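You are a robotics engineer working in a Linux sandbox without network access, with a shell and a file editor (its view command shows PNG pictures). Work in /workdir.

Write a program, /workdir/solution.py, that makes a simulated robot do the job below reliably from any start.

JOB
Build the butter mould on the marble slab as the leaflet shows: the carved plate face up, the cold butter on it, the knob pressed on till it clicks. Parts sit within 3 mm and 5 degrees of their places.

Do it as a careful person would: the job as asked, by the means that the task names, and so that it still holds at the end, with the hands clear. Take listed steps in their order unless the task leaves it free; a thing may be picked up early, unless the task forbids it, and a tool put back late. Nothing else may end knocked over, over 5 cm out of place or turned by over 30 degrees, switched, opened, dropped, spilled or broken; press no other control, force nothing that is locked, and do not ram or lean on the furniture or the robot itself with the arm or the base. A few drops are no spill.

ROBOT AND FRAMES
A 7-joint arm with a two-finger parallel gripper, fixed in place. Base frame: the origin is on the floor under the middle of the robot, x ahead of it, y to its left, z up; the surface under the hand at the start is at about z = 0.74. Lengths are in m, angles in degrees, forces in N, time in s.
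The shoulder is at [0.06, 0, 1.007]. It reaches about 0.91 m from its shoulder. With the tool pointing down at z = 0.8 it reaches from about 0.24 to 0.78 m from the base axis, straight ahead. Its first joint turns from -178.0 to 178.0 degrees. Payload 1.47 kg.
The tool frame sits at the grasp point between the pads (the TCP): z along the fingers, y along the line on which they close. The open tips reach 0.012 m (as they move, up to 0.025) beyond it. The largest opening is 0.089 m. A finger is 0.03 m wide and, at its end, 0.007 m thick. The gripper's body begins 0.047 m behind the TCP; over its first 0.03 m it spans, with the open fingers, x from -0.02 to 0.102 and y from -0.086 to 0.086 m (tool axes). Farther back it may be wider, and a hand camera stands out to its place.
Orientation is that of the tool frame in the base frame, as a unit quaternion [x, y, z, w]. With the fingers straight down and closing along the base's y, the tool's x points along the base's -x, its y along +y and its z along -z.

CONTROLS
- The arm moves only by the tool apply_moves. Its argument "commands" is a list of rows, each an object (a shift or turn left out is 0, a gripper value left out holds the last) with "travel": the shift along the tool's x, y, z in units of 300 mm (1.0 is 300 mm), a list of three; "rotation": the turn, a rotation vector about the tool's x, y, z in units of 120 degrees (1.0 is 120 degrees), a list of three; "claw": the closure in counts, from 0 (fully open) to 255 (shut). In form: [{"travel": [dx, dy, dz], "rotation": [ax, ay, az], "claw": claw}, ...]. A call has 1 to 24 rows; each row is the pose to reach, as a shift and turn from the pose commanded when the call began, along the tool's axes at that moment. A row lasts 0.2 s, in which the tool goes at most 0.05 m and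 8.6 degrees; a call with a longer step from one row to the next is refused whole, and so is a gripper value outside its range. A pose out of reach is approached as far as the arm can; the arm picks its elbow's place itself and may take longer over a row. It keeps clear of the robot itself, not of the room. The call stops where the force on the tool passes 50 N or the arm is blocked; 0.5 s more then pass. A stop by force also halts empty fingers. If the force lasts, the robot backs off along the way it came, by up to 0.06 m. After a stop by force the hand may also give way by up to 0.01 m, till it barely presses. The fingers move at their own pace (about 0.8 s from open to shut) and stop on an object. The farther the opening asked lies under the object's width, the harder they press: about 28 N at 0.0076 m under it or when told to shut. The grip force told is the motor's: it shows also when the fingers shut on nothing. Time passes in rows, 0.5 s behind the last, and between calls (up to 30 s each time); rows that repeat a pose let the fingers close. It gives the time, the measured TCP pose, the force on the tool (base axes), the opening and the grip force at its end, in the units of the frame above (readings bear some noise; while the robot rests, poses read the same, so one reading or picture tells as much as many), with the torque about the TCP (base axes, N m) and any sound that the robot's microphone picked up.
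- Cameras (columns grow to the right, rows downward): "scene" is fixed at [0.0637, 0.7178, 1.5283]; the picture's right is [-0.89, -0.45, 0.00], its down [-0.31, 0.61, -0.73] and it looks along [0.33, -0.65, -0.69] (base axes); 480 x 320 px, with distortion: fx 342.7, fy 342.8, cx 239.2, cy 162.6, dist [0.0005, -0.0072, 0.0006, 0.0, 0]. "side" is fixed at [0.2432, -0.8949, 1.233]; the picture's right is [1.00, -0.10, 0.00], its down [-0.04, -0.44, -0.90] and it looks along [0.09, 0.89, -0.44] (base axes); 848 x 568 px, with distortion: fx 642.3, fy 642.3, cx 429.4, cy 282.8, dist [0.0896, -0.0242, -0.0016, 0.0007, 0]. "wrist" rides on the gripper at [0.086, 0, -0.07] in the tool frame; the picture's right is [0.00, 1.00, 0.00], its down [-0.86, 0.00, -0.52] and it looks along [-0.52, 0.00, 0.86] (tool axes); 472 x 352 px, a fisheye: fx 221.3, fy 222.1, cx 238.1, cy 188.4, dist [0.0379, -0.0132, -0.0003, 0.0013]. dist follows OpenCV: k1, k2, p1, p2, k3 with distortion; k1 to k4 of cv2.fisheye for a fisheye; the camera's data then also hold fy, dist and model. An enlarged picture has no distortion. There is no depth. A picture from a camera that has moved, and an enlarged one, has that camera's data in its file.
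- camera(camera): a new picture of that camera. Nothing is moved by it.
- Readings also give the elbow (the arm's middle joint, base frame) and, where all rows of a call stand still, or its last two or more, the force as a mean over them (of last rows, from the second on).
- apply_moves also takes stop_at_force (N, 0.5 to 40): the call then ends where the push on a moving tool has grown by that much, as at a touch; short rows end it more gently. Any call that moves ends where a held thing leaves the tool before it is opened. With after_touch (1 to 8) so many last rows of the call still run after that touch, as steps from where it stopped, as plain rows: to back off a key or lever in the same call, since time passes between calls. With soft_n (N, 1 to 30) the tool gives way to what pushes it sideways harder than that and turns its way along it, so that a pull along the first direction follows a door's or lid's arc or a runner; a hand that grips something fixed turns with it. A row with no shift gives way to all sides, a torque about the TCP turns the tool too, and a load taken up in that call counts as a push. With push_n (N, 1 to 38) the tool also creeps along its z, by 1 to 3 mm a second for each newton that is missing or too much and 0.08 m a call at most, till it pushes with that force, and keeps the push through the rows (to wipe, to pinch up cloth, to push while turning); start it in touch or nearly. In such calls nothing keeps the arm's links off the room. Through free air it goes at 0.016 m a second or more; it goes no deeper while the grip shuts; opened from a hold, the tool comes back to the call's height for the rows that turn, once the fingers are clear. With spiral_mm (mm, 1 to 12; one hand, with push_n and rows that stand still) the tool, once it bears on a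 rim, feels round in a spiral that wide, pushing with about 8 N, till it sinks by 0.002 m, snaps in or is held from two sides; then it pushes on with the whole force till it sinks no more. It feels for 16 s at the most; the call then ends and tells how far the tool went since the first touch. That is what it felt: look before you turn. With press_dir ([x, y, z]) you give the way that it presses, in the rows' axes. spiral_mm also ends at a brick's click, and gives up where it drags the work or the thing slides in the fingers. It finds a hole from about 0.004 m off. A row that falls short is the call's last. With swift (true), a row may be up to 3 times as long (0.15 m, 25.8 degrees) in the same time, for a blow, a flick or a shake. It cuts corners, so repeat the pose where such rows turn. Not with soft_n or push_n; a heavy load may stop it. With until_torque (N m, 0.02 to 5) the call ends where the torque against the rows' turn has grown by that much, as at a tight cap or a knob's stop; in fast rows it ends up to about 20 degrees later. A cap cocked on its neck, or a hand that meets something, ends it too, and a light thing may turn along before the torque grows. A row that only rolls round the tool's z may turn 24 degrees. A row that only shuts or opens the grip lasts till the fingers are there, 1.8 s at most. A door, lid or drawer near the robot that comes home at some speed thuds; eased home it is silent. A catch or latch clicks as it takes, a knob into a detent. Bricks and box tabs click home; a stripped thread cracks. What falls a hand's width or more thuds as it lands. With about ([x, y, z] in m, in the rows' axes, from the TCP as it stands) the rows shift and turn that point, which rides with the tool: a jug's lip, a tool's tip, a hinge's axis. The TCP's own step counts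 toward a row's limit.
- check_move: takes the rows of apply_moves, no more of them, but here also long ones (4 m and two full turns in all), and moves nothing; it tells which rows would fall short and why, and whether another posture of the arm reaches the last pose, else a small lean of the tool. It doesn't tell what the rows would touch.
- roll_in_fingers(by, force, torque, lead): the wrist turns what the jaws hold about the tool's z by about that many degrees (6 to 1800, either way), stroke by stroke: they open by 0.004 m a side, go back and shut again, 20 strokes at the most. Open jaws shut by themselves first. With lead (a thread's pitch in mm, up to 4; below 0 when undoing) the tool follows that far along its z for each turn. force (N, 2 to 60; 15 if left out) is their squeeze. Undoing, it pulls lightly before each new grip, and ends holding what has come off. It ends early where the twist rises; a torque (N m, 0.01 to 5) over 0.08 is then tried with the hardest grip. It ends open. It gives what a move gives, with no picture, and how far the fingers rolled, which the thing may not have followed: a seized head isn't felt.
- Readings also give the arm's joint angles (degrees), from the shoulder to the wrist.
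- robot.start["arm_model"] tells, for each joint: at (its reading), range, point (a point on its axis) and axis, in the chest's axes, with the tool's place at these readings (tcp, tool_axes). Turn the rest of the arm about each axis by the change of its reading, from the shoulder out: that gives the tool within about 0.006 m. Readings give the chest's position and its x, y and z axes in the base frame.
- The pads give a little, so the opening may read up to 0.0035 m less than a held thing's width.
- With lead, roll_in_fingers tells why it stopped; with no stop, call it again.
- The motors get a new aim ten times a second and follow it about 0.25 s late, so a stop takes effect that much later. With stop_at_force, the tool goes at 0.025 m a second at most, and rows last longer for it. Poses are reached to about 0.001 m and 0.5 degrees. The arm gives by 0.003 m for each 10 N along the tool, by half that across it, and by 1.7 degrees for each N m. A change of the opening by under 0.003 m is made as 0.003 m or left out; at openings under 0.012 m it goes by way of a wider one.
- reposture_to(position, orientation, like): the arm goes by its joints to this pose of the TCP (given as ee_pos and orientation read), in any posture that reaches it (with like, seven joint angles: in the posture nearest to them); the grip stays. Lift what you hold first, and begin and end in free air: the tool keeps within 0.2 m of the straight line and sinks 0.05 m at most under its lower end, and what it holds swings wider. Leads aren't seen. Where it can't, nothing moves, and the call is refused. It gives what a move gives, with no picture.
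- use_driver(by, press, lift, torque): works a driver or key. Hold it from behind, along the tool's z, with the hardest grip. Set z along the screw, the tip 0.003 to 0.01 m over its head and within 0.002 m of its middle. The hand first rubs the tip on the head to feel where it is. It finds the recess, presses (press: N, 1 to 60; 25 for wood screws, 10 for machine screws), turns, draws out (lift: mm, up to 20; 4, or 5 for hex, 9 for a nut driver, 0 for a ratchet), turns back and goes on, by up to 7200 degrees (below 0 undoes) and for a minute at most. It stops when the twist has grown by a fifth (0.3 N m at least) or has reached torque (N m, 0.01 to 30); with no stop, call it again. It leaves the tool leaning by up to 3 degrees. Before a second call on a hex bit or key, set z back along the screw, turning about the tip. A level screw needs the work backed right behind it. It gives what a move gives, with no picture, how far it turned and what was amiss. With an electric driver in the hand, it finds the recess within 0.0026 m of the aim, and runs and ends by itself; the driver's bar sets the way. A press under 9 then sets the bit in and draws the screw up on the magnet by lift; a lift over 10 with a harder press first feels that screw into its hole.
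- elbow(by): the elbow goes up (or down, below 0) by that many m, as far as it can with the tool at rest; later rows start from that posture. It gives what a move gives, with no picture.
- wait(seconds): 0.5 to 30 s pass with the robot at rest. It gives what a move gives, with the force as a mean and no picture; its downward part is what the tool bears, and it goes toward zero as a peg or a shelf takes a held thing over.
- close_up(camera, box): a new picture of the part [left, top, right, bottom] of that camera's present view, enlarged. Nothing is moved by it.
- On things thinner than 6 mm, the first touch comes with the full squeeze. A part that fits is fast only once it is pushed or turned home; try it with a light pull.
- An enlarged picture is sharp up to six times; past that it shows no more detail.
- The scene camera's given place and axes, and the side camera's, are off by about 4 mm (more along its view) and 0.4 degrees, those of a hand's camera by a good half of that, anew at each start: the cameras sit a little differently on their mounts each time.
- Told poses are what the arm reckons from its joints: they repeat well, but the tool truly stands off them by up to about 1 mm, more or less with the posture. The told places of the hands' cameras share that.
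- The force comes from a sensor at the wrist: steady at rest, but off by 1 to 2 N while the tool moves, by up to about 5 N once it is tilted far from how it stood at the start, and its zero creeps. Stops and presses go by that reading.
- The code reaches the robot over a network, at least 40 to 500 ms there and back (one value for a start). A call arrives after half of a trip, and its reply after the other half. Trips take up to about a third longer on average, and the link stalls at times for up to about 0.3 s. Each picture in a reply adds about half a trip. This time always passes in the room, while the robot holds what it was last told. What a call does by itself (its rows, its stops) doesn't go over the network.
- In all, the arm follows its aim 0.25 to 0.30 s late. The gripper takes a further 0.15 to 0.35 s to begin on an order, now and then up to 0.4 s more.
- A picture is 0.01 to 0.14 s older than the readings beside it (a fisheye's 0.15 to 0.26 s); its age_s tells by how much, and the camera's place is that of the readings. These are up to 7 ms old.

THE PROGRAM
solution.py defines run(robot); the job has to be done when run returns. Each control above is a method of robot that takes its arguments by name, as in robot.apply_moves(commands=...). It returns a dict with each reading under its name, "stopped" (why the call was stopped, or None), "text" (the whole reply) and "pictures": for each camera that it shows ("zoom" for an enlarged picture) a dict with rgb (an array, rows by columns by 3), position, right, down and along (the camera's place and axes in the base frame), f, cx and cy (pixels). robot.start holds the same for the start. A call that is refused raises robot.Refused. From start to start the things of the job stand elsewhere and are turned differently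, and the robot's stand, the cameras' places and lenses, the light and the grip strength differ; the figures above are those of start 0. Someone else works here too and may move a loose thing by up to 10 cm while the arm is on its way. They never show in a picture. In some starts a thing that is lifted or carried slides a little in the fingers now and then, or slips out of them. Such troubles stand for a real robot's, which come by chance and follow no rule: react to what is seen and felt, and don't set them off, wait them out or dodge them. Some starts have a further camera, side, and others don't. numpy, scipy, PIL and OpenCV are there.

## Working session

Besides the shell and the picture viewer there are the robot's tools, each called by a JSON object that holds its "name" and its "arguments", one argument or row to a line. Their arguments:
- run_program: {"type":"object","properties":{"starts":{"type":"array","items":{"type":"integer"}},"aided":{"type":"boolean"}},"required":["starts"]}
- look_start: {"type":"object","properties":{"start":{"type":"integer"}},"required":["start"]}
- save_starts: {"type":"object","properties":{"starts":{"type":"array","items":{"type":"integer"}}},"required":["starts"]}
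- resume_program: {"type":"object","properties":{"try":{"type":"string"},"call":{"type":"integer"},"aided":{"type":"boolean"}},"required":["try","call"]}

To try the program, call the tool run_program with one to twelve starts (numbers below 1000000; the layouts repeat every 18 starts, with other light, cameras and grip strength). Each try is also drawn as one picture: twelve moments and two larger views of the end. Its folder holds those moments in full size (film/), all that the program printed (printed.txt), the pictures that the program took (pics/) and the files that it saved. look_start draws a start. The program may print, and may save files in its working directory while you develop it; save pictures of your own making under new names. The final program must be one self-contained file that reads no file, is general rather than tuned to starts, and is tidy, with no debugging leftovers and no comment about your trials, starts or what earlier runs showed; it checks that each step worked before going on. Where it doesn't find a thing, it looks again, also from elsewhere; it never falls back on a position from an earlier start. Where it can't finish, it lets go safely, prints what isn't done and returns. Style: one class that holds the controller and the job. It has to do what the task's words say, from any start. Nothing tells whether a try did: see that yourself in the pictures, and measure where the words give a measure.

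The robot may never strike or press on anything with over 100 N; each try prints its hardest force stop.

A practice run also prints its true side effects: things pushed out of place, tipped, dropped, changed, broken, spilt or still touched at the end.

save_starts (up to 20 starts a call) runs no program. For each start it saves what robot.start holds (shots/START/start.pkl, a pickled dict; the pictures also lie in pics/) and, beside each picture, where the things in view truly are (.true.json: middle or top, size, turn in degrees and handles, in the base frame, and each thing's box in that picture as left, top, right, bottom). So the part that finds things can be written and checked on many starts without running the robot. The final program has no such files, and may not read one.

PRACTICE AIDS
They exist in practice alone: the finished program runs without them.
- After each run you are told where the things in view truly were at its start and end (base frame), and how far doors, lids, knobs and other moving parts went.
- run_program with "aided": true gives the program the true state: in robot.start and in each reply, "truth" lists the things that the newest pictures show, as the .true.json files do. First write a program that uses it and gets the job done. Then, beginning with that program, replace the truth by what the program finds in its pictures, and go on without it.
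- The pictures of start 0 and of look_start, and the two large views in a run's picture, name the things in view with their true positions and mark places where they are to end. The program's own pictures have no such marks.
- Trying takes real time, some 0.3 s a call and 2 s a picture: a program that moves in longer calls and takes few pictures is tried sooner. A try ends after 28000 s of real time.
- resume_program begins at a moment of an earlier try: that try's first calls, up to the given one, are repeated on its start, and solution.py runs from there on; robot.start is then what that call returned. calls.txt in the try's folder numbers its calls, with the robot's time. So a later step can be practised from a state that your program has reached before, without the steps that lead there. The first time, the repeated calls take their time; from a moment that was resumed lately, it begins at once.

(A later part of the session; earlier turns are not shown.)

```bash
cd /workdir && cat src/c_vision.py
```

```text
    # ------------------------------------------------------------------ pictures

    def make_view(self, picture):
        """A picture with its camera, the hand as it stood, and colours against the counter's."""
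        rgb = picture["rgb"].astype(np.float32)
        sample = rgb[::3, ::3].reshape(-1, 3)
        green = sample[(sample[:, 1] > 1.05 * sample[:, 0]) & (sample[:, 1] > 1.06 * sample[:, 2])
                       & (sample[:, 1] > 40)]
        if len(green) > 0.15 * len(sample) and "dist" in picture:
            self.counter_colour = np.median(green, axis=0)
        told = np.eye(4)
        axes = np.array([picture[name] for name in ("right", "down", "along")]).T
        told[:3, :3] = Rotation.from_matrix(axes).as_matrix()
        told[:3, 3] = picture["position"]
        red, green, blue = cv2.split(np.log((rgb + 4) / (self.counter_colour + 4)).astype(np.float32))
        colours = cv2.merge([red - green, green - blue, green])
        red, green, blue = cv2.split(np.log(rgb / self.counter_colour + 0.5).astype(np.float32))
        features = cv2.merge([2.5 * (red - green), 1.5 * (green - blue), (red + green + blue) / 3])
        return SimpleNamespace(picture=picture, told=told, tool=self.tool, opening=self.opening,
                               colours=colours, features=features)

    def camera_pose(self, view):
        return view.told @ self.mount_fix

    @staticmethod
    def pixels(lens, points):
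        """Pixels of points that are given in the camera's frame."""
        off_axis = np.hypot(points[..., 0], points[..., 1]) + 1e-12
        angle = np.arctan2(off_axis, points[..., 2])
        if lens.get("model") == "fisheye":
            radius = angle * np.polyval([*lens["dist"][::-1], 1], angle ** 2)
        else:
            radius = np.tan(np.minimum(angle, 1.5))
        scale = radius / off_axis
        return np.stack([lens["cx"] + lens["f"] * scale * points[..., 0],
                         lens["cy"] + lens.get("fy", lens["f"]) * scale * points[..., 1]], axis=-1)

    def project(self, view, points):
        """Pixels of points in the base frame, and which of them lie in the picture."""
        local = self.apply(np.linalg.inv(self.camera_pose(view)), points)
        pixels = self.pixels(view.picture, local)
        rows, columns = view.features.shape[:2]
        inside = ((self.unit(local)[..., 2] > 0.5) & (pixels > 2).all(-1)
                  & (pixels < (columns - 3, rows - 3)).all(-1))
        return pixels.astype(np.float32), inside

    def hidden(self, points, eye, pose, boxes, grow):
        """Which points lie behind the boxes of a thing, seen from the eye."""
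        inverse = np.linalg.inv(pose)
        eye = self.apply(inverse, eye)
        rays = (self.apply(inverse, points) - eye)[:, None] + 1e-12
        low, high = (boxes[:, 0] - grow - eye) / rays, (boxes[:, 1] + grow - eye) / rays
        enter, leave = np.minimum(low, high).max(-1), np.maximum(low, high).min(-1)
        return ((enter < leave) & (leave > 0) & (enter < 0.995)).any(-1)

    def in_sight(self, view, points, others):
        """Which points neither the hand nor the other things cover."""
        eye = self.camera_pose(view)[:3, 3]
        seen = ~self.hidden(points, eye, view.tool, self.hand_boxes(view.opening), 1.5 * MM)
        for other in others:
            seen &= ~self.hidden(points, eye, other.pose, self.models[other.kind].boxes, 0.0)
        return seen

    # ------------------------------------------------------------------ fitting

    def edge_profiles(self, kind, pose, view, others, reach):
        """The edge strength across each visible edge sample, within reach (m) of it.

        Also gives how a shift and turn of the thing, and of the camera on its mount,
        move each sample across its edge, and the size of a pixel there.
        """
        model, camera = self.models[kind], self.camera_pose(view)
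        to_eye = self.unit(self.apply(np.linalg.inv(pose), camera[:3, 3]) - model.points)
        facing = np.stack([(model.first * to_eye).sum(1), (model.second * to_eye).sum(1)])
        both = facing.min(0) > 0
        middle = self.unit(model.first + model.second)
        grazing = self.unit(np.cross(model.tangents, to_eye))
        grazing *= np.sign((grazing * middle).sum(1))[:, None]
        local = model.points + model.radii[:, None] * np.where(both[:, None], middle, grazing)
        weights = np.where(both, model.crease, model.outline) * (facing.max(0) > 0)
        weights *= np.abs((model.tangents * to_eye).sum(1)) < 0.985
        points = self.apply(pose, local)
        keep = np.flatnonzero((weights > 0) & self.project(view, points)[1])
        keep = keep[self.in_sight(view, points[keep], others)
                    & ~self.hidden(points[keep], camera[:3, 3], pose, model.boxes, -1.0 * MM)]
        if len(keep) == 0:
            return None
        local, relative = local[keep], np.linalg.inv(camera) @ pose
        seen = self.apply(relative, local)
        pixels = self.pixels(view.picture, seen)
        slope = np.stack([self.pixels(view.picture, seen + 1e-5 * axis) - pixels
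                          for axis in np.eye(3)], axis=-1) / 1e-5
        along = self.unit(np.einsum("nij,nj->ni", slope, model.tangents[keep] @ relative[:3, :3].T))
        across = along[:, ::-1] * (1, -1)
        normal = np.einsum("ni,nij->nj", across, slope)
        pixel = 1 / np.linalg.norm(normal, axis=1)
        normal = self.unit(normal)
        own = normal @ relative[:3, :3]
        jacobian = np.hstack([own, np.cross(local - model.core.mean(0), own), -normal, -np.cross(seen, normal)])

        offsets = np.arange(-STEPS - 1, STEPS + 2) * reach / STEPS
        blur = max(0.6, 0.8 * reach / STEPS / np.median(pixel))
        image = cv2.GaussianBlur(view.features, (0, 0), blur)
        line = pixels[:, None] + across[:, None] * (offsets / pixel[:, None])[..., None]
        profile = sum(cv2.remap(image, (line + tap * along[:, None]).astype(np.float32), None,
                                cv2.INTER_CUBIC, borderMode=cv2.BORDER_REPLICATE)
                      for tap in (-1.5, 0, 1.5)) / 3
        gradient = np.linalg.norm(profile[:, 2:] - profile[:, :-2], axis=-1)
        contrast = gradient * (pixel * np.hypot(blur, 0.8) * 1.25 * STEPS / reach)[:, None]
        return contrast, jacobian, weights[keep], pixel

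    def gather(self, kind, pose, views, others, reach):
        found = [self.edge_profiles(kind, pose, view, others, reach) for view in views]
        found = [f for f in found if f is not None]
        return [np.concatenate(column) for column in zip(*found)] if found else None

    @staticmethod
    def nearest_edges(contrast, reach, width):
        """The offset (m) and strength of the best edge of each profile, nearer ones preferred."""
        left, centre, right = contrast[:, :-2], contrast[:, 1:-1], contrast[:, 2:]
        steps = np.arange(-STEPS + 1, STEPS)
        strength = np.where((centre >= left) & (centre > right), centre / (centre + 0.15), 0)
        best = (strength * np.exp(-0.5 * (steps * reach / STEPS / width[:, None]) ** 2)).argmax(1)
        rows = np.arange(len(best))
        left, centre, right = left[rows, best], centre[rows, best], right[rows, best]
        fraction = np.clip(0.5 * (right - left) / (2 * centre - left - right + 1e-9), -0.5, 0.5)
        return (steps[best] + fraction) * reach / STEPS, strength[rows, best]

    def fit(self, kind, guess, views, spread, others=(), reach=5 * MM, fit_mount=False):
        """The pose near a guess that best explains the edges in the views.

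        spread tells how far the guess's core may be off, along and about its axes (mm and degrees).
        The result's support is the share of the visible edges that the pictures show, and its
        merit their number, less those that are not shown.
        """
        def moved(pose, step):
            return pose @ core @ self.pose(step[:3], step[3:6]) @ np.linalg.inv(core)

        spread, core = np.array(spread) * np.repeat([MM, DEG], 3), self.pose(self.models[kind].core.mean(0))
        lever = self.models[kind].size[[2, 0, 0]] / 2
        limit = np.minimum(2 * spread, np.r_[[reach] * 3, 0.8 * reach / lever])
        pose, result = guess, SimpleNamespace(kind=kind, pose=guess, support=0.0, merit=0.0, samples=0)
        found = self.gather(kind, pose, views, others, 1.5 * reach)
        if found is None:
            return result
        contrast, jacobian, weights, pixel = found
        some = np.arange(0, len(weights), 1 + len(weights) // 500)
        merit = weights[some, None] * contrast[some] / (contrast[some] + 0.15)
        step = np.zeros(6)
        for scale in (1.0, 0.4, 0.15):
            trials = step + self.trials * limit * scale
            columns = np.rint(trials @ jacobian[some, :6].T * STEPS / (1.5 * reach)).astype(int)
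            score = merit[np.arange(len(some)), np.clip(columns + STEPS, 0, 2 * STEPS)].mean(1)
            step = trials[(score - 0.004 * ((trials / spread) ** 2).sum(1)).argmax()]
        pose = moved(pose, step)

        grain = max(np.median(pixel), 0.15 * MM)
        for window in (max(0.3 * reach, 2 * grain), max(0.15 * reach, 1.5 * grain),
                       1.5 * grain, 1.5 * grain):
            found = self.gather(kind, pose, views, others, 3 * window)
            if found is None:
                return result
            contrast, jacobian, weights, pixel = found
            width = window * np.maximum(pixel, 0.15 * MM) / grain
            offsets, strength = self.nearest_edges(contrast, 3 * window, width)
            free = 12 if fit_mount else 6
            prior = np.r_[spread, MOUNT_SPREAD][:free] ** -2.0
            away = np.r_[self.between(guess @ core, pose @ core), self.between(np.eye(4), self.mount_fix)][:free]
            jacobian, step = jacobian[:, :free], np.zeros(free)
            for _ in range(4):
                misses = (offsets - jacobian @ step) / (0.6 * width)
                trust = weights * strength ** 2 / (1 + misses ** 2) ** 2 / (2 * pixel + 0.3 * MM) ** 2
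                step = np.linalg.solve(jacobian.T * trust @ jacobian + np.diag(prior),
                                       jacobian.T @ (trust * offsets) - prior * away)
            pose = moved(pose, step)
            if fit_mount:
                self.mount_fix = self.mount_fix @ self.pose(step[6:9], step[9:])
        misses = (offsets - jacobian @ step) / (0.6 * pixel + 0.35 * MM)
        shown = np.clip((strength - 0.2) / 0.3, 0, 1) * np.exp(-0.5 * misses ** 2)
        result.pose, result.samples = pose, len(weights)
        result.support = float(weights @ shown / (weights.sum() + 5))
        result.merit = float(weights @ (shown - 0.4))
        return result

    def best_fit(self, kind, guesses, views, spread, others=(), reach=5 * MM):
        """The best of the fits near several guesses, refined; the first guess is the likeliest."""
        fits = [self.fit(kind, guess, views, spread, others, reach) for guess in guesses]
        best = max(fits, key=lambda fit: fit.support + 0.03 * (fit is fits[0]))
        return self.fit(kind, best.pose, views, spread, others, 2 * MM)

    # ------------------------------------------------------------------ finding things

    @staticmethod
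    def likeness(colours, kind):
        """How well colours suit a thing's top face, from 0 to 1. Brass may glare, butter may cover the tile."""
        def near(colour, tolerance):
            return np.exp(-0.5 * (((colours - colour) / tolerance) ** 2).sum(-1))
        if kind == "staple":
            return np.maximum(near(COLOUR[kind], (0.12, 0.25, 0.5)), near(GLARE, (0.08, 0.25, 0.2)))
        suits = near(COLOUR[kind], (0.11, 0.14, 0.33))
        return np.maximum(suits, 0.6 * near(COLOUR["butter"], (0.11, 0.2, 0.5))) if kind == "tile" else suits

    def evidence(self, views, grid, judge):
        """The mean over the views of a judgement of the colour at each point of a grid."""
        total, seen = np.zeros(grid.shape[:2]), np.zeros(grid.shape[:2])
        coarse = grid[::4, ::4]
        for view in views:
            pixels, inside = self.project(view, grid)
            free = self.in_sight(view, coarse.reshape(-1, 3), ()).reshape(coarse.shape[:2])
            inside &= np.kron(free, np.ones((4, 4), bool))[:grid.shape[0], :grid.shape[1]]
            total += inside * judge(cv2.remap(view.colours, pixels, None, cv2.INTER_LINEAR))
            seen += inside
        return (total / (seen + 0.2)).astype(np.float32)

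    @staticmethod
    def grid(low, high, cell, height):
        xs, ys = np.arange(low[0], high[0], cell), np.arange(low[1], high[1], cell)
        return np.stack([*np.meshgrid(xs, ys), np.full((len(ys), len(xs)), TABLE_Z + height)], -1)

    def find_counter(self, views):
        """The outline of the counter's green top, as far as the views show it."""
        grid = self.grid((-1.1, -1.1), (1.1, 1.1), 0.01, 0.0)
        green = self.evidence(views, grid, lambda c: (np.abs(c) < (0.09, 0.14, 0.7)).all(-1)) > 0.45
        _, labels, stats, _ = cv2.connectedComponentsWithStats(
            cv2.morphologyEx(green.astype(np.uint8), cv2.MORPH_OPEN, np.ones((3, 3), np.uint8)))
        if len(stats) < 2:
            raise RuntimeError("the counter is not in view")
        points = grid[labels == 1 + stats[1:, cv2.CC_STAT_AREA].argmax()][:, :2]
        return cv2.convexHull(points.astype(np.float32))[:, 0]

    def on_counter(self, points, margin=0.0):
        sides = self.unit(np.roll(self.counter, -1, 0) - self.counter)
        inward = sides[:, ::-1] * (-1, 1)
        return (points[..., :2] @ inward.T - (self.counter * inward).sum(1)).min(-1) > margin

    def candidates(self, kind, views, low, high, count, known):
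        """Poses between two corners on the counter where the views show a fitting top face."""
        length, width, height = self.models[kind].size
        cell = 4 * MM if length > 0.2 else 2 * MM
        if kind == "leaflet":
            width, height = 0.03, 0.02
        grid = self.grid(low, high, cell, height)
        evidence = self.evidence(views, grid, lambda colours: self.likeness(colours, kind))
        free = self.on_counter(grid)
        for other in known:
            if other.kind != "tile" and (kind, other.kind) != ("tile", "butter"):
                local = np.abs(self.apply(np.linalg.inv(other.pose), grid))
                free &= (local[..., :2] > self.models[other.kind].size[:2] / 2).any(-1)
        evidence *= free & (np.linalg.norm(grid[..., :2] - self.shoulder[:2], axis=-1) < FARTHEST)

        border = 4 * cell
        half = int((np.hypot(length, width) / 2 + 2 * border) / cell)
        across, up = np.meshgrid(*[np.arange(-half, half + 1) * cell] * 2)
        yaws = np.arange(0, 360 if kind == "leaflet" else 180, 4 if length > 0.15 else 6) * DEG
        scores = []
        for yaw in yaws[:1] if kind == "knob" else yaws:
            x, y = across * np.cos(yaw) + up * np.sin(yaw), up * np.cos(yaw) - across * np.sin(yaw)
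            outside = np.maximum(np.abs(x) - length / 2, np.abs(y) - width / 2)
            if kind == "knob":
                outside = np.hypot(x, y) - length / 2
            face, rim = outside < 0, (outside > 0) & (outside < border)
            if kind == "leaflet":
                rim &= y < width / 2
            ends = rim & (np.abs(x) > length / 2) & (np.abs(y) < width / 2)
            kernel = face / face.sum() - 0.6 * rim / rim.sum() - 0.3 * ends / max(ends.sum(), 1)
            scores.append(cv2.filter2D(evidence, -1, kernel.astype(np.float32),
                                       borderType=cv2.BORDER_CONSTANT))
        best, best_yaw = np.max(scores, axis=0), yaws[np.argmax(scores, axis=0)]
        poses = []
        while len(poses) < count and best.max() > 0.08:
            row, column = np.unravel_index(best.argmax(), best.shape)
            pose = self.pose((*grid[row, column, :2], TABLE_Z), (0, 0, best_yaw[row, column]))
            local = self.apply(np.linalg.inv(pose), grid)
            best[(np.abs(local[..., 0]) < length / 2 + cell) & (np.abs(local[..., 1]) < width / 2 + 3 * cell)] = 0
            if kind == "leaflet":
                pose = pose @ self.pose((0, (self.models[kind].size[1] - width) / 2, 0))
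            poses.append(pose)
        return poses

    def face_colours(self, thing, views, others):
        """The colours at spots on a thing's top face: views by spots by channels."""
        size = self.models[thing.kind].size
        spots = np.array([(x, y, 1) for x in np.linspace(-0.33, 0.33, 15)
                          for y in np.linspace(-0.22, 0.22, 7)]) * size
        if thing.kind == "leaflet":
            spots = np.array([(x, -0.5 + z * LEAFLET_RUN * MM / size[1], z + 0.02) for x in np.linspace(-0.48, 0.48, 15)
                              for z in np.linspace(0.02, 0.1, 7)]) * size
        spots, colours = self.apply(thing.pose, spots), []
        for view in views:
            pixels, inside = self.project(view, spots)
            inside &= self.in_sight(view, spots, others)
            if inside.mean() > 0.5:
                seen = cv2.remap(view.colours, pixels[None], None, cv2.INTER_LINEAR)[0]
                colours.append(np.where(inside[:, None], seen, np.nan))
        return np.array(colours).reshape(-1, len(spots), 3)

    @staticmethod
    def carved(colours):
        return np.nanmean(np.abs(np.diff(colours[..., 2].reshape(-1, 15, 7), axis=1))) > 0.08

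    def rate(self, thing, views, others):
        """How surely a fitted thing is there, by its edges, its colour and the plate's carving."""
        colours = self.face_colours(thing, views, others)
        if len(colours) == 0:
            return 0.0
        suits = np.percentile(np.nanmean(self.likeness(colours, thing.kind), axis=1), 70)
        rating = thing.support * min(1.0, suits / 0.45)
        if thing.kind in ("plate", "rest"):
            rating *= 1.0 if self.carved(colours) == (thing.kind == "plate") else 0.4
        return rating

    def spread(self, thing):
        """How far a loose thing's pose may be off: little in height, and in lean where it lies flat."""
        upward = thing.pose[2, :3] ** 2
        turns = 0.3 + 7.7 * upward if upward.max() > np.cos(1.5 * DEG) ** 2 else 6 + 2 * upward
        return np.r_[10 - 9.5 * upward, turns[:2], 0.1 if thing.kind == "knob" else turns[2]]

    def fit_upright(self, kind, guess, views, others=(), reach=5 * MM):
        """Fits and rates a thing that stands on the counter, or partly on another thing."""
        spread, guesses = self.spread(self.thing(kind, guess)), [guess]
        spread[2:5] = (4, 6, 6) if kind in PROPPED else (1.5, 0.3, 0.3)
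        if kind == "side":
            guesses.append(guess @ self.pose(turn=np.pi * UP))
        elif kind == "tile":
            corner = (SIZE[kind][0] - SIZE[kind][1]) / 2 * MM
            guesses += [guess @ self.pose((x, y, 0), 90 * DEG * UP) for x, y in itertools.product((-corner, corner), repeat=2)]
        thing = max((self.fit(kind, g, views, spread, others, reach) for g in guesses), key=lambda fit: fit.support)
        thing.rating = self.rate(thing, views, others)
        return thing

    def overlap(self, thing, other):
        """Whether two things would take up the same room."""
        shares = np.array(list(itertools.product((0.15, 0.33, 0.5, 0.67, 0.85), (0.3, 0.5, 0.7), (0.5, 0.8))))
        for a, b in ((thing, other), (other, thing)):
            if a.kind != "leaflet":
                low, high = self.models[a.kind].bulk[0]
                local = self.apply(np.linalg.inv(b.pose) @ a.pose, low + shares * (high - low))
                boxes = self.models[b.kind].boxes
                if ((local[:, None] > boxes[:, 0]) & (local[:, None] < boxes[:, 1])).all(-1).any():
                    return True
        return False

    def detect(self, wanted, views, low, high, known=()):
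        """The best-rated things of the wanted kinds and numbers between two corners."""
        def choose(least):
            chosen = []
            for thing in sorted(fits, key=lambda f: -f.rating):
                if (thing.rating > least
                        and sum(c.kind == thing.kind for c in chosen) < wanted[thing.kind]
                        and not any(self.overlap(thing, other) for other in [*chosen, *known])):
                    chosen.append(thing)
            return chosen

        fits = []
        for kind, count in wanted.items():
            sure = [*known, *choose(SURE_RATING if kind != "staple" else MIN_RATING)]
            reach = 12 * MM if kind == "leaflet" else 5 * MM
            for guess in self.candidates(kind, views, low, high, count + 2, sure):
                apart = [other for other in sure if other.kind != "tile"]
                thing = self.fit_upright(kind, guess, views, apart, reach)
                fits.append(self.fit_upright(kind, thing.pose, views, apart, 0.6 * reach))
        self.all_fits = fits  #DBG
        return choose(MIN_RATING)
```

```bash
cd /workdir && cat src/d_arm.py src/z_dev.py
```

```text
    # ------------------------------------------------------------------ the arm

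    def read(self, reply):
        """Keeps the readings of a reply and tells whether its call ran to the end."""
        self.reply, self.opening = reply, reply["width"]
        self.tool = self.pose(reply["ee_pos"], Rotation.from_quat(reply["orientation"]).as_rotvec())
        self.clicked |= any(sound in str(reply.get("heard")) for sound in ("snap", "click"))
        if self.held is not None and (reply["finger_force"] < 1.0 or self.opening < self.held.width - 5 * MM):
            self.missing.append(self.thing(self.held.kind, self.tool @ self.held.pose))
            self.held = None
            raise InterruptedError(f"the {self.missing[-1].kind} slipped out of the fingers")
        return reply["stopped"] is None

    def commanded(self):
        """The pose that is commanded now. The joints stick, so the readings scatter about it."""
        step = self.between(self.aim, self.tool)
        if np.linalg.norm(step[:3]) > 2.5 * MM or np.linalg.norm(step[3:]) > 1.2 * DEG:
            return self.tool
        return self.aim @ self.pose(0.4 * step[:3], 0.4 * step[3:])

    def follow(self, poses, **options):
        """Takes the tool through poses that lie a row apart; False if it was stopped."""
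        poses = [*poses, poses[-1]]
        for first in range(0, len(poses), 20):
            start, batch = self.commanded(), poses[first:first + 20]
            steps = [self.between(start, pose) for pose in batch]
            rows = [{"travel": (step[:3] / 0.3).tolist(), "rotation": (step[3:] / (120 * DEG)).tolist()}
                    for step in steps]
            self.aim = batch[-1]
            if not self.read(self.robot.apply_moves(commands=rows, **options)):
                self.log("stopped", self.reply["stopped"][:50], self.reply["ee_pos"], self.reply["contact_force"])  #DBG
                self.aim = self.raised(self.aim, self.tool[2, 3] - self.aim[2, 3])
                return False
        return True

    def glide(self, target, pace=0.015, **options):
        """Moves the tool in a straight line, by pace (m) a row."""
        start = self.commanded()
        step = self.between(start, target)
        count = 1 + int(max(np.linalg.norm(step[:3]) / pace, np.linalg.norm(step[3:]) / (5 * DEG)))
        return self.follow([start @ self.pose(step[:3] * k / count, step[3:] * k / count)
                            for k in range(1, count + 1)], **options)

    def lift(self, height, pace=0.015):
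        return self.glide(self.raised(self.commanded(), height), pace)

    def draw_back(self, distance):
        return self.glide(self.commanded() @ self.pose(-distance * UP), 0.008)

    def grip(self, opening):
        claw = int(round(255 * np.clip(1 - opening / FULL_OPENING, 0, 1)))
        self.read(self.robot.apply_moves(commands=[{"claw": claw}] * 2))

    def polar(self, tool):
        """A tool pose as radius, azimuth, height, heading against the azimuth, and lean."""
        x, y = tool[:2, 3] - self.shoulder[:2]
        azimuth, heading = np.arctan2(y, x), self.yaw(tool) + np.pi
        lean = self.between(self.hand_pose(tool[:3, 3], heading), tool)[3:]
        return np.r_[np.hypot(x, y), azimuth, tool[2, 3], self.wrapped(heading - azimuth), lean]

    def from_polar(self, polar):
        radius, azimuth, height, heading = polar[:4]
        x, y = self.shoulder[:2] + radius * np.array([np.cos(azimuth), np.sin(azimuth)])
        return self.hand_pose((x, y, height), azimuth + heading) @ self.pose(turn=polar[4:])

    def posture(self, tool):
        """The joint angles (degrees) that reach a tool pose with the elbow on top, or None."""
        arm = self.robot.start["arm_model"]
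        home = self.pose(arm["tcp"])
        home[:3, :3] = np.transpose(arm["tool_axes"])
        _, azimuth, _, heading = self.polar(tool)[:4] / DEG
        angles, free = np.array([azimuth, 10, 0, 110, 0, 60, -heading]), [0, 1, 3, 4, 5, 6]
        for _ in range(30):
            chain, axes, points = self.pose(self.chest), [], []
            for axis, point, turn in zip(np.array(arm["axis"]), arm["point"], (angles - arm["at"]) * DEG):
                axes.append(chain[:3, :3] @ axis)
                points.append(self.apply(chain, point))
                chain = chain @ self.pose(point, axis * turn) @ self.pose(np.negative(point))
            reached = chain @ home
            error = self.between(reached, tool).reshape(2, 3) @ reached[:3, :3].T * [[1], [0.2]]
            if np.linalg.norm(error) < 0.5 * MM:
                low, high = np.transpose(arm["range"])
                plain_wrist = angles[5] > 12 and abs(angles[4]) < 80
                return angles if plain_wrist and ((angles > low + 5) & (angles < high - 5)).all() else None
            jacobian = np.hstack([np.cross(axes, reached[:3, 3] - points), 0.2 * np.array(axes)])[free].T
            step = jacobian.T @ np.linalg.solve(jacobian @ jacobian.T + 1e-4 * np.eye(6), error.ravel()) / DEG
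            angles[free] += step * min(1, 20 / np.abs(step).max())
        return None

    def reachable(self, tool):
        """Whether the arm reaches a tool pose with something to spare."""
        polar = self.polar(tool)
        polar[0] += 0.008 if polar[0] > 0.4 else -0.008
        return polar[0] > 0.17 and self.posture(self.from_polar(polar)) is not None

    # ------------------------------------------------------------------ ways through the air

    def obstacles(self, *but):
        return [thing for thing in [self.mould, *self.things]
                if thing is not None and not any(thing is other for other in but)]

    def clearance(self, tool, points, things):
        """The gap between points in the tool frame and things; a wall may rise behind the counter."""
        points = self.apply(tool, points)
        far = points[np.linalg.norm(points[:, :2] - self.shoulder[:2], axis=1) > WALL_DISTANCE]
        return self.gap(points, things) if self.on_counter(far).all() else 0.0

    @staticmethod
    def cells(points):
        return np.clip(np.asarray(points)[..., :2] / CELL + CELLS / 2, 0, CELLS - 1).astype(np.int32)

    def relief(self, things):
        """A map of how high things stand over the counter, by row y and column x."""
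        heights = np.ones((CELLS, CELLS), np.float32)
        cv2.circle(heights, self.cells(self.shoulder).tolist(), int(WALL_DISTANCE / CELL), 0, -1)
        cv2.fillConvexPoly(heights, self.cells(self.counter), 0)
        boxes = [box for thing in things for box in self.corners(thing)]
        for box in sorted(boxes, key=lambda box: box[:, 2].max()):
            cv2.fillConvexPoly(heights, cv2.convexHull(self.cells(box)), box[:, 2].max() - TABLE_Z)
        return heights

    @staticmethod
    def lengths(way, lever=0.1):
        """The distance along polar poses; a turn counts as the way of a point on a lever."""
        step = np.diff(way, axis=0)
        shift = np.linalg.norm([step[:, 0], way[1:, 0] * step[:, 1], step[:, 2]], axis=0)
        turn = np.abs(step[:, 1] + step[:, 3]) + np.linalg.norm(step[:, 4:], axis=1)
        return np.r_[0, np.cumsum(np.maximum(shift, lever * turn) + 1e-9)]

    def ways(self, *stops):
        """Costs and polar poses of bent ways by some polar poses, each as low as things allow."""
        start, goal = stops[0], stops[-1]
        heights = cv2.dilate(self.relief(self.obstacles()), cv2.getStructuringElement(cv2.MORPH_ELLIPSE, (7, 7)))
        fingers, body = self.hand_points(self.opening)
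        points = np.vstack([fingers[::3], body[::2]])
        room = np.full(len(points), HAND_ROOM)
        if self.held is None:
            heights = np.maximum(heights, TALLEST)
        else:
            load = self.apply(self.held.pose, self.skin(self.models[self.held.kind].bulk, 15 * MM))
            points, room = np.vstack([points, load]), np.r_[room, np.full(len(load), PART_ROOM)]
        marks = self.lengths(np.array(stops))
        span = marks[-1]
        share = np.linspace(0, 1, 12 + int(span / 0.012))[:, None]
        line = np.hstack([np.interp(share * span, marks, column) for column in np.transpose(stops)])
        bow, wave = np.sin(np.pi * share), np.sin(2 * np.pi * share)
        upright = self.hand_pose((0, 0, 0), 0)
        leaning = np.array([self.apply(upright @ self.pose(turn=polar[4:]), points) for polar in line])
        flat, needed = leaning[..., 0] + 1j * leaning[..., 1], TABLE_Z + room - leaning[..., 2]
        for number, bend in enumerate(self.trials[:40 if self.held is None else 160]):
            way, size = line.copy(), min(0.4 * span + 0.02, 0.2) * (0.4, 1.0)[number % 2]
            way[:, :2] += (bend[:2] * bow + 0.4 * bend[2:4] * wave) * (size, 2 * size)
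            way[:, 3:4] += bend[4] * bow * (goal[3] - start[3]) / 3
            places = complex(*self.shoulder[:2]) + way[:, :1] * np.exp(1j * way[:, 1:2])
            cells = self.cells((places + flat * np.exp(1j * (way[:, 1:2] + way[:, 3:4])))[..., None].view(float))
            least = np.maximum((heights[cells[..., 1], cells[..., 0]] + needed).max(1), min(start[2], goal[2]))
            least[[0, -1]] = np.maximum(least[[0, -1]], (start[2], goal[2]))
            way[:, 2] = 0
            marks = self.lengths(way)
            way[:, 2] = (least - 1.5 * np.maximum(np.abs(marks - marks[:, None]) - 0.015, 0)).max(1)
            toll = 1 + ((way[:, 2] + leaning[..., 2].min(1) - TABLE_Z) / 0.03) ** 2
            if self.held is not None:
                toll += 8 * ~self.on_counter(places.view(float), 0.07)
            if way[:, 0].min() > 0.17:
                yield np.diff(marks) @ toll[1:], way

    def route(self, target):
        """Tool poses, a row apart, that lead over and round all things to a target, or None.

        Where the arm can't follow a direct way, the hand is drawn in and set upright in between.
        """
        start, goal = self.polar(self.commanded()), self.polar(target)
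        pace = 0.04 if self.held is None else 0.02
        upright = [np.r_[np.clip(polar[0], 0.3, 0.6), polar[1:4], 0, 0, 0] for polar in (start, goal)]
        for _, way in itertools.chain.from_iterable(sorted(self.ways(start, *stops, goal), key=lambda way: way[0])[:40]
                                                    for stops in ([], upright)):
            if all(self.posture(self.from_polar(polar)) is not None for polar in [*way[::4], way[-1]]):
                poses = []
                for leg in (np.array([start, way[0]]), way, np.array([way[-1], goal])):
                    marks = self.lengths(leg, pace / (7 * DEG))
                    poses += [self.from_polar([np.interp(mark, marks, column) for column in leg.T])
                              for mark in np.linspace(0, marks[-1], 2 + int(marks[-1] / pace))[1:]]
                return poses
        return None

    def travel(self, target):
        """Takes the tool to a pose by a free way; False if there is none or it was stopped."""
        self.target, poses = target, self.route(target)
        if poses is None:
            self.log("no route", target[:3, 3])  #DBG
            return False
        if not self.follow(poses):
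            return False
        if abs(self.reply["joint angles"][2]) > 40:
            self.read(self.robot.elbow(by=0.2))
            self.log("elbow", self.reply["joint angles"], self.reply["stopped"])  #DBG
        return np.linalg.norm(self.tool[:3, 3] - target[:3, 3]) < 0.015

    def take_posture(self, target):
        """Rises well over all things and goes by the joints to a high pose, elbow on top."""
        polar = self.polar(self.tool)
        polar[[0, 2]] = min(polar[0], 0.55), max(polar[2], SURVEY_Z - 0.07)
        self.glide(self.from_polar(polar), 0.04)
        self.read(self.robot.reposture_to(
            position=target[:3, 3].tolist(), like=self.posture(target).tolist(),
            orientation=Rotation.from_matrix(target[:3, :3]).as_quat().tolist()))

    # ------------------------------------------------------------------ looking

    def hand_view(self, picture):
        """A view of the hand camera, whose place is reckoned from the tool's so that the two agree."""
        return self.make_view({**picture, "position": self.apply(self.tool, self.mount[:3, 3])})

    def look(self):
        return self.hand_view(self.robot.camera(camera="wrist")["pictures"]["wrist"])

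    def look_at(self, *things):
        """An enlarged view of things, or the whole view where they fill it."""
        points = np.vstack([self.apply(thing.pose, self.models[thing.kind].points) for thing in things])
        camera = self.tool @ self.mount @ self.mount_fix
        pixels = self.pixels(self.lens, self.apply(np.linalg.inv(camera), points))
        size = self.lens["rgb"].shape[1::-1]
        low, high = np.clip(pixels.min(0) - 14, 0, size), np.clip(pixels.max(0) + 14, 0, size)
        if (high - low).max() > 0.65 * size[0] or (high - low).min() < 24:
            return self.look()
        box = [int(value) for value in (*low, *high)]
        return self.hand_view(self.robot.close_up(camera="wrist", box=box)["pictures"]["zoom"])

    def viewpoint(self, point, distance, heading):
        """The tool pose, fingers down, from which the camera looks at a point."""
        tool = self.hand_pose((0, 0, 0), heading)
        tool[:3, 3] = point - self.apply(tool @ self.mount, (0, 0, distance))
        return tool

    def sweep(self, skew):
        """Views of the counter from two arcs high above it."""
        grid = self.grid(self.shoulder - 0.6, self.shoulder + 0.6, 0.02, 0.0).reshape(-1, 3)
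        near = grid[self.on_counter(grid) & (np.linalg.norm((grid - self.shoulder)[:, :2], axis=1) < 0.6)]
        x, y, _ = near.mean(0) - self.shoulder
        spots = [(0.57, angle) for angle in range(-57, 58, 19)] + [(0.32, angle) for angle in range(56, -57, -28)]
        views = []
        for radius, angle in spots:
            camera = self.from_polar([radius, np.arctan2(y, x) + (angle + skew) * DEG, SURVEY_Z,
                                      (90 - 3 * skew) * DEG, 0, 12 * DEG, 0])
            tool = camera @ self.pose(-self.mount[:3, 3])
            if not views:
                self.take_posture(tool)
            elif not self.travel(tool):
                continue
            views.append(self.look())
        return views

    def circle(self, point, headings, distance, subject=None):
        """Views of a point from several sides, enlarged on a subject if one is given."""
        azimuth, views = self.polar(self.pose(point))[1], []
        hand = np.vstack(self.hand_points(self.opening))
        for heading in headings if self.polar(self.tool)[3] > 0 else headings[::-1]:
            for farther, inward in sorted(itertools.product((0, 0.05, 0.1), (0, 0.04, 0.08, 0.12, 0.17, -0.05)),
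                                          key=lambda change: np.abs(change).sum()):
                polar = self.polar(self.viewpoint(point, distance + farther, azimuth + heading * DEG))
                tool = self.from_polar(polar - (inward, 0, 0, 0, 0, 0, 0))
                if self.reachable(tool) and self.clearance(tool, hand, self.obstacles()) > 0.03 and self.travel(tool):
                    views.append(self.look() if subject is None else self.look_at(subject))
                    break
        return views

    def calibrate(self, views):
        """Finds how the camera truly sits on its mount, from views all round the slab."""
        close = self.circle(self.apply(self.mould.pose, (0, 0, SIZE["slab"][2] * MM)), ALL_ROUND, 0.27, self.mould)
        for some, reach in ((views, 5 * MM), (views + close, 4 * MM), (views + close, 2 * MM), (views + close, 2 * MM)):
            level = self.pose((*self.mould.pose[:2, 3], TABLE_Z), (0, 0, self.yaw(self.mould.pose)))
            self.mould.pose = self.fit("mould", level, some, (10, 10, 0.3, 0.1, 0.1, 3), self.things,
                                       reach, fit_mount=True).pose
        self.log("calibrated", len(close), self.mmdeg(self.mount_fix), self.mmdeg(self.mould.pose))  #DBG

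    def survey(self):
        """Finds the slab and all loose things; looks again from elsewhere while parts are missing."""
        self.counter = self.find_counter([self.make_view(picture) for picture in self.robot.start["pictures"].values()])
        views = []
        for skew in (0, 9, -9):
            views += self.sweep(skew)
            self.counter = self.find_counter(views)
            corners = self.counter.min(0), self.counter.max(0)
            if self.mould is None:
                large = self.detect({"slab": 1, "leaflet": 1}, views, *corners)
                slabs = [thing for thing in large if thing.kind == "slab"]
                if not slabs:
                    continue
                self.things = [thing for thing in large if thing.kind == "leaflet"]
                self.build_mould()
                self.mould = self.thing("mould", slabs[0].pose)
                self.calibrate(views)
            leaflets = [thing for thing in self.things if thing.kind == "leaflet"]
            self.things = leaflets + self.detect(LOOSE, views, *corners, [self.mould, *leaflets])
            self.log("survey", *[f"{t.kind}:{t.rating:.2f}@{t.pose[0, 3]:.3f},{t.pose[1, 3]:.3f}" for t in self.things])  #DBG
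            self.missing = [self.thing(kind, self.mould.pose) for kind in LOOSE if kind in ORDER
                            for _ in range(LOOSE[kind] - sum(thing.kind == kind for thing in self.things))]
            if not self.missing and all(thing.rating > SURE_RATING for thing in self.things if thing.kind in ORDER):
                return
        if self.mould is None:
            raise RuntimeError("the slab was not found")


import pickle, time, traceback, copy, base64
class Tap:
    def __init__(s, robot):
        s.r = robot; s.start = robot.start; s.Refused = robot.Refused; s.calls = [("start", {}, s.pack(robot.start))]
    def pack(s, res):
        res = dict(res)
        res["pictures"] = {k: {**p, "rgb": cv2.imencode(".png", np.ascontiguousarray(p["rgb"]))[1]} for k, p in (res.get("pictures") or {}).items()}
        return res
    def __getattr__(s, name):
        def call(**kw):
            try:
                res = getattr(s.r, name)(**kw)
            except s.Refused as e:
                s.calls.append((name, kw, {"refused": str(e)})); raise
            s.calls.append((name, kw, s.pack(res)))
            return res
        return call
LOG, STATES = [], []
RESUME = None
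INJECT = None
def _n(self): return len(getattr(self.robot, 'calls', [0])) - 1
def _log(self, *a):
    def f(x):
        if isinstance(x, (float, np.floating)): return f"{x:.3g}"
        if isinstance(x, np.ndarray): return "[" + " ".join(f"{v:.2f}" for v in x.ravel()) + "]"
        return str(x)
    LOG.append(f"{_n(self):4d} " + " ".join(f(x) for x in a))
ButterMould.log = _log
ButterMould.mmdeg = lambda self, T: self.between(np.eye(4), T) / np.repeat([MM, DEG], 3)
KEEP = "mould built things missing held mount_fix mount counter counter_colour aim clicked tool opening chest shoulder".split()
def _snap(name):
    old = getattr(ButterMould, name)
    def new(self, *a):
        st = {k: getattr(self, k) for k in KEEP}
        st["args"] = [[v.index for v in x] if isinstance(x, list) and x and hasattr(x[0], "features") else x for x in a]
        STATES.append((_n(self), name, pickle.dumps(st)))
        return old(self, *a)
    setattr(ButterMould, name, new)
for _name in ("advance", "recover", "locate", "rearrange", "review_mould", "review_things"): _snap(_name)
_mv = ButterMould.make_view
def _make_view(self, p):
    v = _mv(self, p); v.index = _n(self); return v
ButterMould.make_view = _make_view
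def restore(b, blob):
    st = pickle.loads(blob); args = st.pop("args"); b.__dict__.update(st); b.build_mould(); return args
def run(robot):
    tap = Tap(robot); t0 = time.process_time()
    try:
        if RESUME:
            name, blob, start = pickle.loads(base64.b64decode(RESUME))
            now = robot.start; start["pictures"] = {"wrist": {**start["lens"], "rgb": np.zeros((352, 472, 3), np.uint8)}}
            tap.start = start; b = ButterMould(tap); restore(b, blob); b.read(now)
            tap.calls[0] = ("start", {}, tap.pack(start))
            b.survey = b.recover if name == "recover" else lambda: None
        else:
            b = ButterMould(tap)
        if INJECT: INJECT(b)
        b.run()
    except Exception:
        LOG.append(traceback.format_exc()); print(traceback.format_exc()[-600:])
    finally:
        LOG.append(f"cpu {time.process_time() - t0:.0f}")
        open("log.txt", "w").write("\n".join(LOG) + "\n")
        pickle.dump(tap.calls, open("tap.pkl", "wb")); pickle.dump(STATES, open("states.pkl", "wb"))
```

```bash
cd /workdir && cat src/e_plan.py; cat build.py; cat t21.py
```

```text
    # ------------------------------------------------------------------ planning

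    def seat_between(self, x):
        """The seat across both sides, at their grooves or holes that lie near x (mm) on the slab."""
        a, b = (self.apply(side.seat, (x * MM * np.sign(side.seat[0, 0]), 0, 0))
                for side in self.built if side.kind == "side")
        dx, dy, _ = (a - b) * np.sign(a[1] - b[1])
        return self.pose((*(a + b)[:2] / 2, SIZE["slab"][2] * MM), (0, 0, np.arctan2(dy, dx)))

    def seats(self, kind):
        """The places of the parts of a kind in the slab's frame, by the parts as they sit."""
        floor = self.pose((0, 0, SIZE["slab"][2] * MM))
        if kind == "plate":
            return [floor]
        if kind == "butter":
            return [self.raised(floor, SIZE["plate"][2] * MM)]
        if kind == "side":
            return [floor @ self.pose(turn=(0, 0, turn)) @ self.pose((0, PIN_Y * MM, 0)) for turn in (0, np.pi)]
        if kind == "end":
            return [self.seat_between(x) for x in (-GROOVE_X, GROOVE_X)]
        if kind == "staple":
            return [self.raised(self.seat_between(x), (SIZE["side"][2] - STAPLE_LEG) * MM) for x in (-HOLE_X, HOLE_X)]
        if kind == "block":
            sides, ends = ([part.seat for part in self.built if part.kind == k] for k in ("side", "end"))
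            return [self.pose((np.mean(ends, axis=0)[0, 3], np.mean(sides, axis=0)[1, 3],
                               floor[2, 3] + (SIZE["plate"][2] + SIZE["butter"][2]) * MM),
                              (0, 0, np.mean([np.arctan(side[1, 0] / side[0, 0]) for side in sides])))]
        return [self.pose(self.apply(part.seat, (0, 0, SIZE["block"][2] * MM)))
                for part in self.built if part.kind == "block"]

    @staticmethod
    def turns(kind):
        """The turns about its upright axis that leave a part looking the same."""
        return np.arange(0, 360, {"side": 360, "knob": 30}.get(kind, 180)) * DEG

    def slots(self, kind):
        """The free seats of a kind, each with every turn in which a part may sit there."""
        taken = [part.slot.number for part in self.built if part.kind == kind]
        return [SimpleNamespace(kind=kind, number=number, turn=turn)
                for number in range(LOOSE[kind]) if number not in taken for turn in self.turns(kind)]

    def goal(self, slot):
        """The pose in the base frame of a part that sits in a slot."""
        return self.mould.pose @ self.seats(slot.kind)[slot.number] @ self.pose(turn=(0, 0, slot.turn))

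    def misfit(self, pose, slot):
        """How far (mm) a part's lower corners lie beside their places, and how high over them."""
        size = self.models[slot.kind].size * (slot.kind != "knob")
        corners = np.array([(-1, -1, 0), (-1, 1, 0), (1, -1, 0), (1, 1, 0)]) * size / 2
        error = (self.apply(np.linalg.inv(self.goal(slot)) @ pose, corners) - corners) / MM
        return np.abs(error[:, :2]).max(), error[:, 2].mean()

    def grasps(self, kind):
        """Costs and tool poses in the frame of an upright part that suit its seat, the cheapest first."""
        depth = self.tip_depth((SIZE[kind][1] - 2) * MM)
        grasps = []
        for heading, tilt, share in itertools.product(
                self.turns("knob" if kind == "knob" else "plate"), (0, 8, -8, 16, -16, 25, -25),
                (0, 0.5, -0.5, 1, -1) if OFF_MIDDLE[kind] else (0,)):
            tips = np.array([share * OFF_MIDDLE[kind], 0, TIPS[kind] + 15 * np.sin(abs(tilt) * DEG)]) * MM
            grasps.append((abs(tilt) / 8 + 1.5 * abs(share),
                           self.hand_pose(tips, heading, tilt * DEG) @ self.pose((0, 0, -depth))))
        return sorted(grasps, key=lambda grasp: grasp[0])

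    def awkwardness(self, tool, opening, things):
        """The cost of having the open hand at a pose and lifting it from there; inf if it can't be."""
        fingers, body = (min(self.clearance(tool, points, things), self.apply(tool, points)[:, 2].min() - TABLE_Z + spare) / MM
                         for points, spare in zip(self.hand_points(opening), (0, -5 * MM)))
        lifted = self.raised(tool, max(TABLE_Z + TALLEST + 0.045 - tool[2, 3], 0.05))
        if fingers < 0.9 or body < 3.0 or not (self.reachable(lifted) and self.reachable(tool)):
            return np.inf
        heading = abs(self.polar(tool)[3]) / DEG
        failed = sum(np.linalg.norm((tool - other)[:2, 3]) < 0.03 and np.abs(tool - other)[:3, :3].max() < 0.1
                     for other in self.failures)
        return max(0, 5 - fingers) + max(0, 15 - body) / 3 + max(0, heading - 120) / 40 + failed ** 2

    def depth(self, kind, grasp):
        """How far the fingers have to draw back from a grasp to be clear of the part."""
        points = self.apply(np.linalg.inv(grasp), self.skin(self.models[kind].bulk, 5 * MM))
        return self.tip_depth(0.0) - points[np.abs(points[:, 0]) < 0.02, 2].min(initial=0.02)

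    def hold(self, part, grasp, width, squeeze):
        """A grasp with the opening that best suits the things round a part, and its cost."""
        cost, opening = min((self.awkwardness(part.pose @ grasp, width + 2 * margin * MM, self.obstacles(part))
                             + (9 - margin) / 5, width + 2 * margin * MM) for margin in (9, 6, 4))
        before = grasp @ self.pose(-(self.depth(part.kind, grasp) + 8 * MM) * UP)
        hand = np.vstack(self.hand_points(opening))
        if cost < np.inf and not (self.reachable(part.pose @ before) and all(
                self.clearance(self.raised(part.pose @ before, height), hand, self.obstacles()) > 2 * MM
                for height in (0, 0.02, 0.05))):
            cost = np.inf
        return SimpleNamespace(part=part, grasp=grasp, before=before, width=width, opening=opening, cost=cost,
                               squeeze=(BUTTER_GRIP if part.kind == "butter" else squeeze) * MM)

    def plan(self, part):
        """The cheapest hold in which an upright part can be taken and seated, with its slot, or None."""
        kind, best = part.kind, None
        width, others = SIZE[kind][1] * MM, self.obstacles(part, self.mould)
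        fingers = self.hand_points(width + 6 * MM)[0]
        for cost, grasp in self.grasps(kind) if self.lean(part.pose) < 20 * DEG else ():
            if best is not None and cost >= best.cost:
                break
            hold = self.hold(part, grasp, width, LIGHT_GRIP)
            for slot in self.slots(kind) if hold.cost < np.inf else ():
                tool = self.raised(self.goal(slot) @ grasp, RELEASE[kind] * MM)
                swing = abs(self.polar(tool)[3] - self.polar(part.pose @ grasp)[3])
                total = cost + hold.cost + 0.1 * swing + self.awkwardness(tool, width + 8 * MM, others)
                if (total < (np.inf if best is None else best.cost)
                        and self.clearance(tool, fingers, [self.mould]) > 0.5 * MM
                        and self.reachable(self.raised(tool, ENTRY[kind] * MM + 0.035))):
                    best = SimpleNamespace(hold=hold, slot=slot, cost=total)
        return best


    @staticmethod
    def steps(kind, face):
        """How many quarter turns in the fingers it takes to set a part upright from a face."""
        if face[0] == 0:
            return int(face[1] != 0)
        return 1 if abs(face[0]) == 90 and SIZE[kind][0] * MM < WIDEST else 2

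    def finger_frames(self, part):
        """The tool's axes in a part's frame for grasps from above, with the part's width in them."""
        for axis, sign, angle in itertools.product(range(3), (1, -1), np.arange(0, 360, 15) * DEG):
            across, first, second = np.roll(np.eye(3), -axis, axis=0)
            along = np.cos(angle) * first + np.sin(angle) * second
            frame, faces = np.eye(4), self.models[part.kind].bulk[0] @ across
            frame[:3] = np.transpose([np.cross(sign * across, along), sign * across, along, faces.mean() * across])
            if (np.ptp(faces) < WIDEST and abs(part.pose[2, axis]) < 0.7
                    and np.pi - self.lean(part.pose @ frame) < MOST_SLANT and self.reachable(part.pose @ frame)):
                yield frame, np.ptp(faces)

    def moves(self, part):
        """The grasps of a part that lies anyhow, each with a face to lay it on, the cheapest first."""
        kind, core, moves = part.kind, self.models[part.kind].core, []
        pad = np.array(list(itertools.product(np.arange(-13.5, 15, 3), [0], np.arange(-25.5, 0, 3)))) * MM
        depths = np.arange(-8, 17, 1.5 if np.ptp(core, axis=0).min() < 15 * MM and kind != "end" else 3)
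        for frame, width in self.finger_frames(part):
            across, hand = np.abs(frame[:3, 1]), np.vstack(self.hand_points(width))
            spots = np.array(list(itertools.product(*[
                np.mean(ends) + np.linspace(-1, 1, 1 + 2 * int(np.ptp(ends) / 0.024)) * (np.ptp(ends) / 2 - 5 * MM)
                * (np.ptp(ends) >= 0.024) for ends in (core * (1 - across)).T])))
            tips = np.vstack([spots + frame[:3, 3] + beyond * MM * frame[:3, 2] for beyond in depths])
            points = tips[:, None] + pad @ frame[:3, :3].T
            covered = ((points > core[0]) & (points < core[1]) | (across > 0)).all(-1)
            area = 9.0 * covered.sum(1)
            bearing = (points * covered[..., None]).sum(1) / np.maximum(covered.sum(1), 1)[:, None]
            lever = np.linalg.norm((bearing - core.mean(0)) * (1 - across), axis=1) / MM
            costs = lever / (3 if kind == "butter" else 8) + np.maximum(0, 400 - area) / 60
            places = tips - self.tip_depth(width) * frame[:3, 2]

            def lowest(pose):
                return self.apply(pose, places)[:, 2] + (hand @ (pose @ frame)[2, :3]).min() - TABLE_Z

            for face in FACES:
                laid = self.laid(kind, face, np.zeros(3), 0)
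                slants = np.pi - np.array([self.lean(part.pose @ frame), self.lean(laid @ frame)])
                if slants[1] < MOST_SLANT:
                    free = (area > 40) & (lowest(part.pose) > 1.2 * MM) & (lowest(laid) > 2 * MM)
                    extra = 30 * self.steps(kind, face) + ((slants / (30 * DEG)) ** 2).sum()
                    moves += [SimpleNamespace(cost=cost + extra, width=width, face=face,
                                              grasp=self.pose(place - frame[:3, 3]) @ frame)
                              for cost, place in zip(costs[free], places[free])]
        alone = [self.thing(kind, np.eye(4))]
        for move in sorted(moves, key=lambda move: move.cost):
            fingers, body = self.hand_points(move.width + 8 * MM)
            if (self.gap(self.apply(move.grasp, body), alone) > 6 * MM
                    and self.gap(self.apply(move.grasp, fingers), alone) > 2 * MM):
                yield move

    def handy(self, part, face):
        """Whether a part that lies on a face can be taken for its seat, or for a turn towards upright."""
        steps = self.steps(part.kind, face)
        if steps == 0:
            grasps = [(grasp, SIZE[part.kind][1] * MM) for _, grasp in self.grasps(part.kind)[:4]]
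        else:
            grasps = [(move.grasp, move.width) for move in itertools.islice(self.moves(part), 12)
                      if self.steps(part.kind, move.face) < steps]
        return any(self.hold(part, grasp, width, LIGHT_GRIP).cost < 6 for grasp, width in grasps)

    def free_place(self, part, move):
        """The best pose on the free counter in which a move may end, or None."""
        kind, others = part.kind, self.obstacles(part)
        spots = self.grid(self.shoulder - 0.7, self.shoulder + 0.7, 0.035, 0.0).reshape(-1, 3)
        spots = spots[self.on_counter(spots, 0.11)]
        room = cv2.distanceTransform((self.relief(others) == 0).astype(np.uint8), cv2.DIST_L2, 5) * CELL
        room = room[tuple(self.cells(spots).T[::-1])] - self.models[kind].size[0] / 2
        radius = np.linalg.norm((spots - self.shoulder)[:, :2], axis=1)
        costs = (np.linalg.norm(spots - self.middle(part), axis=1) / 0.08 + np.maximum(0, 0.08 - room) / 0.012
                 + ((radius - 0.45) / 0.09) ** 2)
        heading, options = self.polar(part.pose @ move.grasp)[3], []
        skin = self.skin(self.models[kind].bulk, 0.01)
        for index, yaw in itertools.product(costs.argsort()[:6], np.arange(0, 360, 30) * DEG):
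            pose = self.laid(kind, move.face, spots[index], yaw)
            tool, gap = pose @ move.grasp, self.clearance(pose, skin, others)
            if gap > 0.012:
                options.append((costs[index] + max(0, 0.05 - gap) / 0.01 + abs(self.polar(tool)[3] - heading)
                                + self.awkwardness(tool, move.width + 8 * MM, others), pose))
        lay, found = part.pose, None
        for cost, part.pose in sorted(options, key=lambda option: option[0])[:12]:
            if cost < np.inf and self.handy(part, move.face):
                found = part.pose
                break
        part.pose = lay
        return found

    def plan_move(self, part):
        """A hold and a place that bring a part to the free counter, as near to upright as can be, or None."""
        best, tried = None, {face: [] for face in FACES}
        for move in self.moves(part):
            if best is not None and move.cost >= best.cost:
                break
            if len(tried[move.face]) == 4:
                continue
            hold = self.hold(part, move.grasp, move.width, TURNING_GRIP)
            frame = move.grasp[:3, :3].round(2).tolist()
            if move.cost + hold.cost < (np.inf if best is None else best.cost) and frame not in tried[move.face]:
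                tried[move.face].append(frame)
                place = self.free_place(part, move)
                if place is not None:
                    best = SimpleNamespace(hold=hold, place=place, cost=move.cost + hold.cost)
        return best
import glob,sys,re,pickle,base64
src=''.join(open(f).read() for f in sorted(glob.glob('/workdir/src/[a-y]_*.py')))
a=sys.argv
if 'final' in a: src=''.join(l for l in src.splitlines(True) if '#DBG' not in l)
else: src+=open('/workdir/src/z_dev.py').read()
if 'resume' in a:
    run,call=a[a.index('resume')+1:][:2]; d=glob.glob(f'/workdir/runs/{run}*')[0]
    n,name,blob=[s for s in pickle.load(open(d+'/states.pkl','rb')) if s[0]==int(call) and s[1] in('advance','recover')][0]
    start=dict(pickle.load(open(d+'/tap.pkl','rb'))[0][2]); start['lens']={k:v for k,v in start.pop('pictures')['wrist'].items() if k!='rgb'}; start.pop('truth',None)
    src+=f"RESUME = {base64.b64encode(pickle.dumps((name,blob,start)))!r}\n"; print('resume',name)
if 'inject' in a: src+=open(a[a.index('inject')+1]).read()
compile(src,'s','exec'); open('/workdir/solution.py','w').write(src); print(len(src.splitlines()),'lines')
from t9 import *
def load(run):
    C=tap.load(run); S=pickle.load(open(glob.glob(f'/workdir/runs/{run}*/states.pkl')[0],'rb'))
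    b=ButterMould(SimpleNamespace(start=C[0][2],Refused=KeyError))
    return C,S,b
def at(b,S,call,name):
    return restore(b,[s for s in S if s[0]==call and s[1]==name][0][2])
def views(b,C,idx):
    keep=b.tool,b.opening; out=[V(b,C,i) for i in idx]; b.tool,b.opening=keep; return out
if __name__=='__main__':
    np.set_printoptions(precision=2,suppress=True,linewidth=170)
    C,S,b=load('029_start59')
    for call,kind,cur in ((509,'side',510),(634,'side',635),(856,'block',859)):
        at(b,S,call,'advance'); part=[t for t in b.things if t.kind==kind][0]
        hold=(b.plan(part) or b.plan_move(part)).hold
        b.read(last(C,cur)); b.aim=b.tool
        hover=b.raised(part.pose@hold.before,.01); target=b.raised(hover,max(0,TABLE_Z+TALLEST+.03-hover[2,3]))
        s,g=b.polar(b.tool),b.polar(target); print(call,s,g,b.posture(b.tool),b.posture(target))
        ways=sorted(b.ways(s,g),key=lambda o:o[0]); print(len(ways))
        w=ways[0][1]
        for p in w[::3]: print('  ',p,b.posture(b.from_polar(p)))
```

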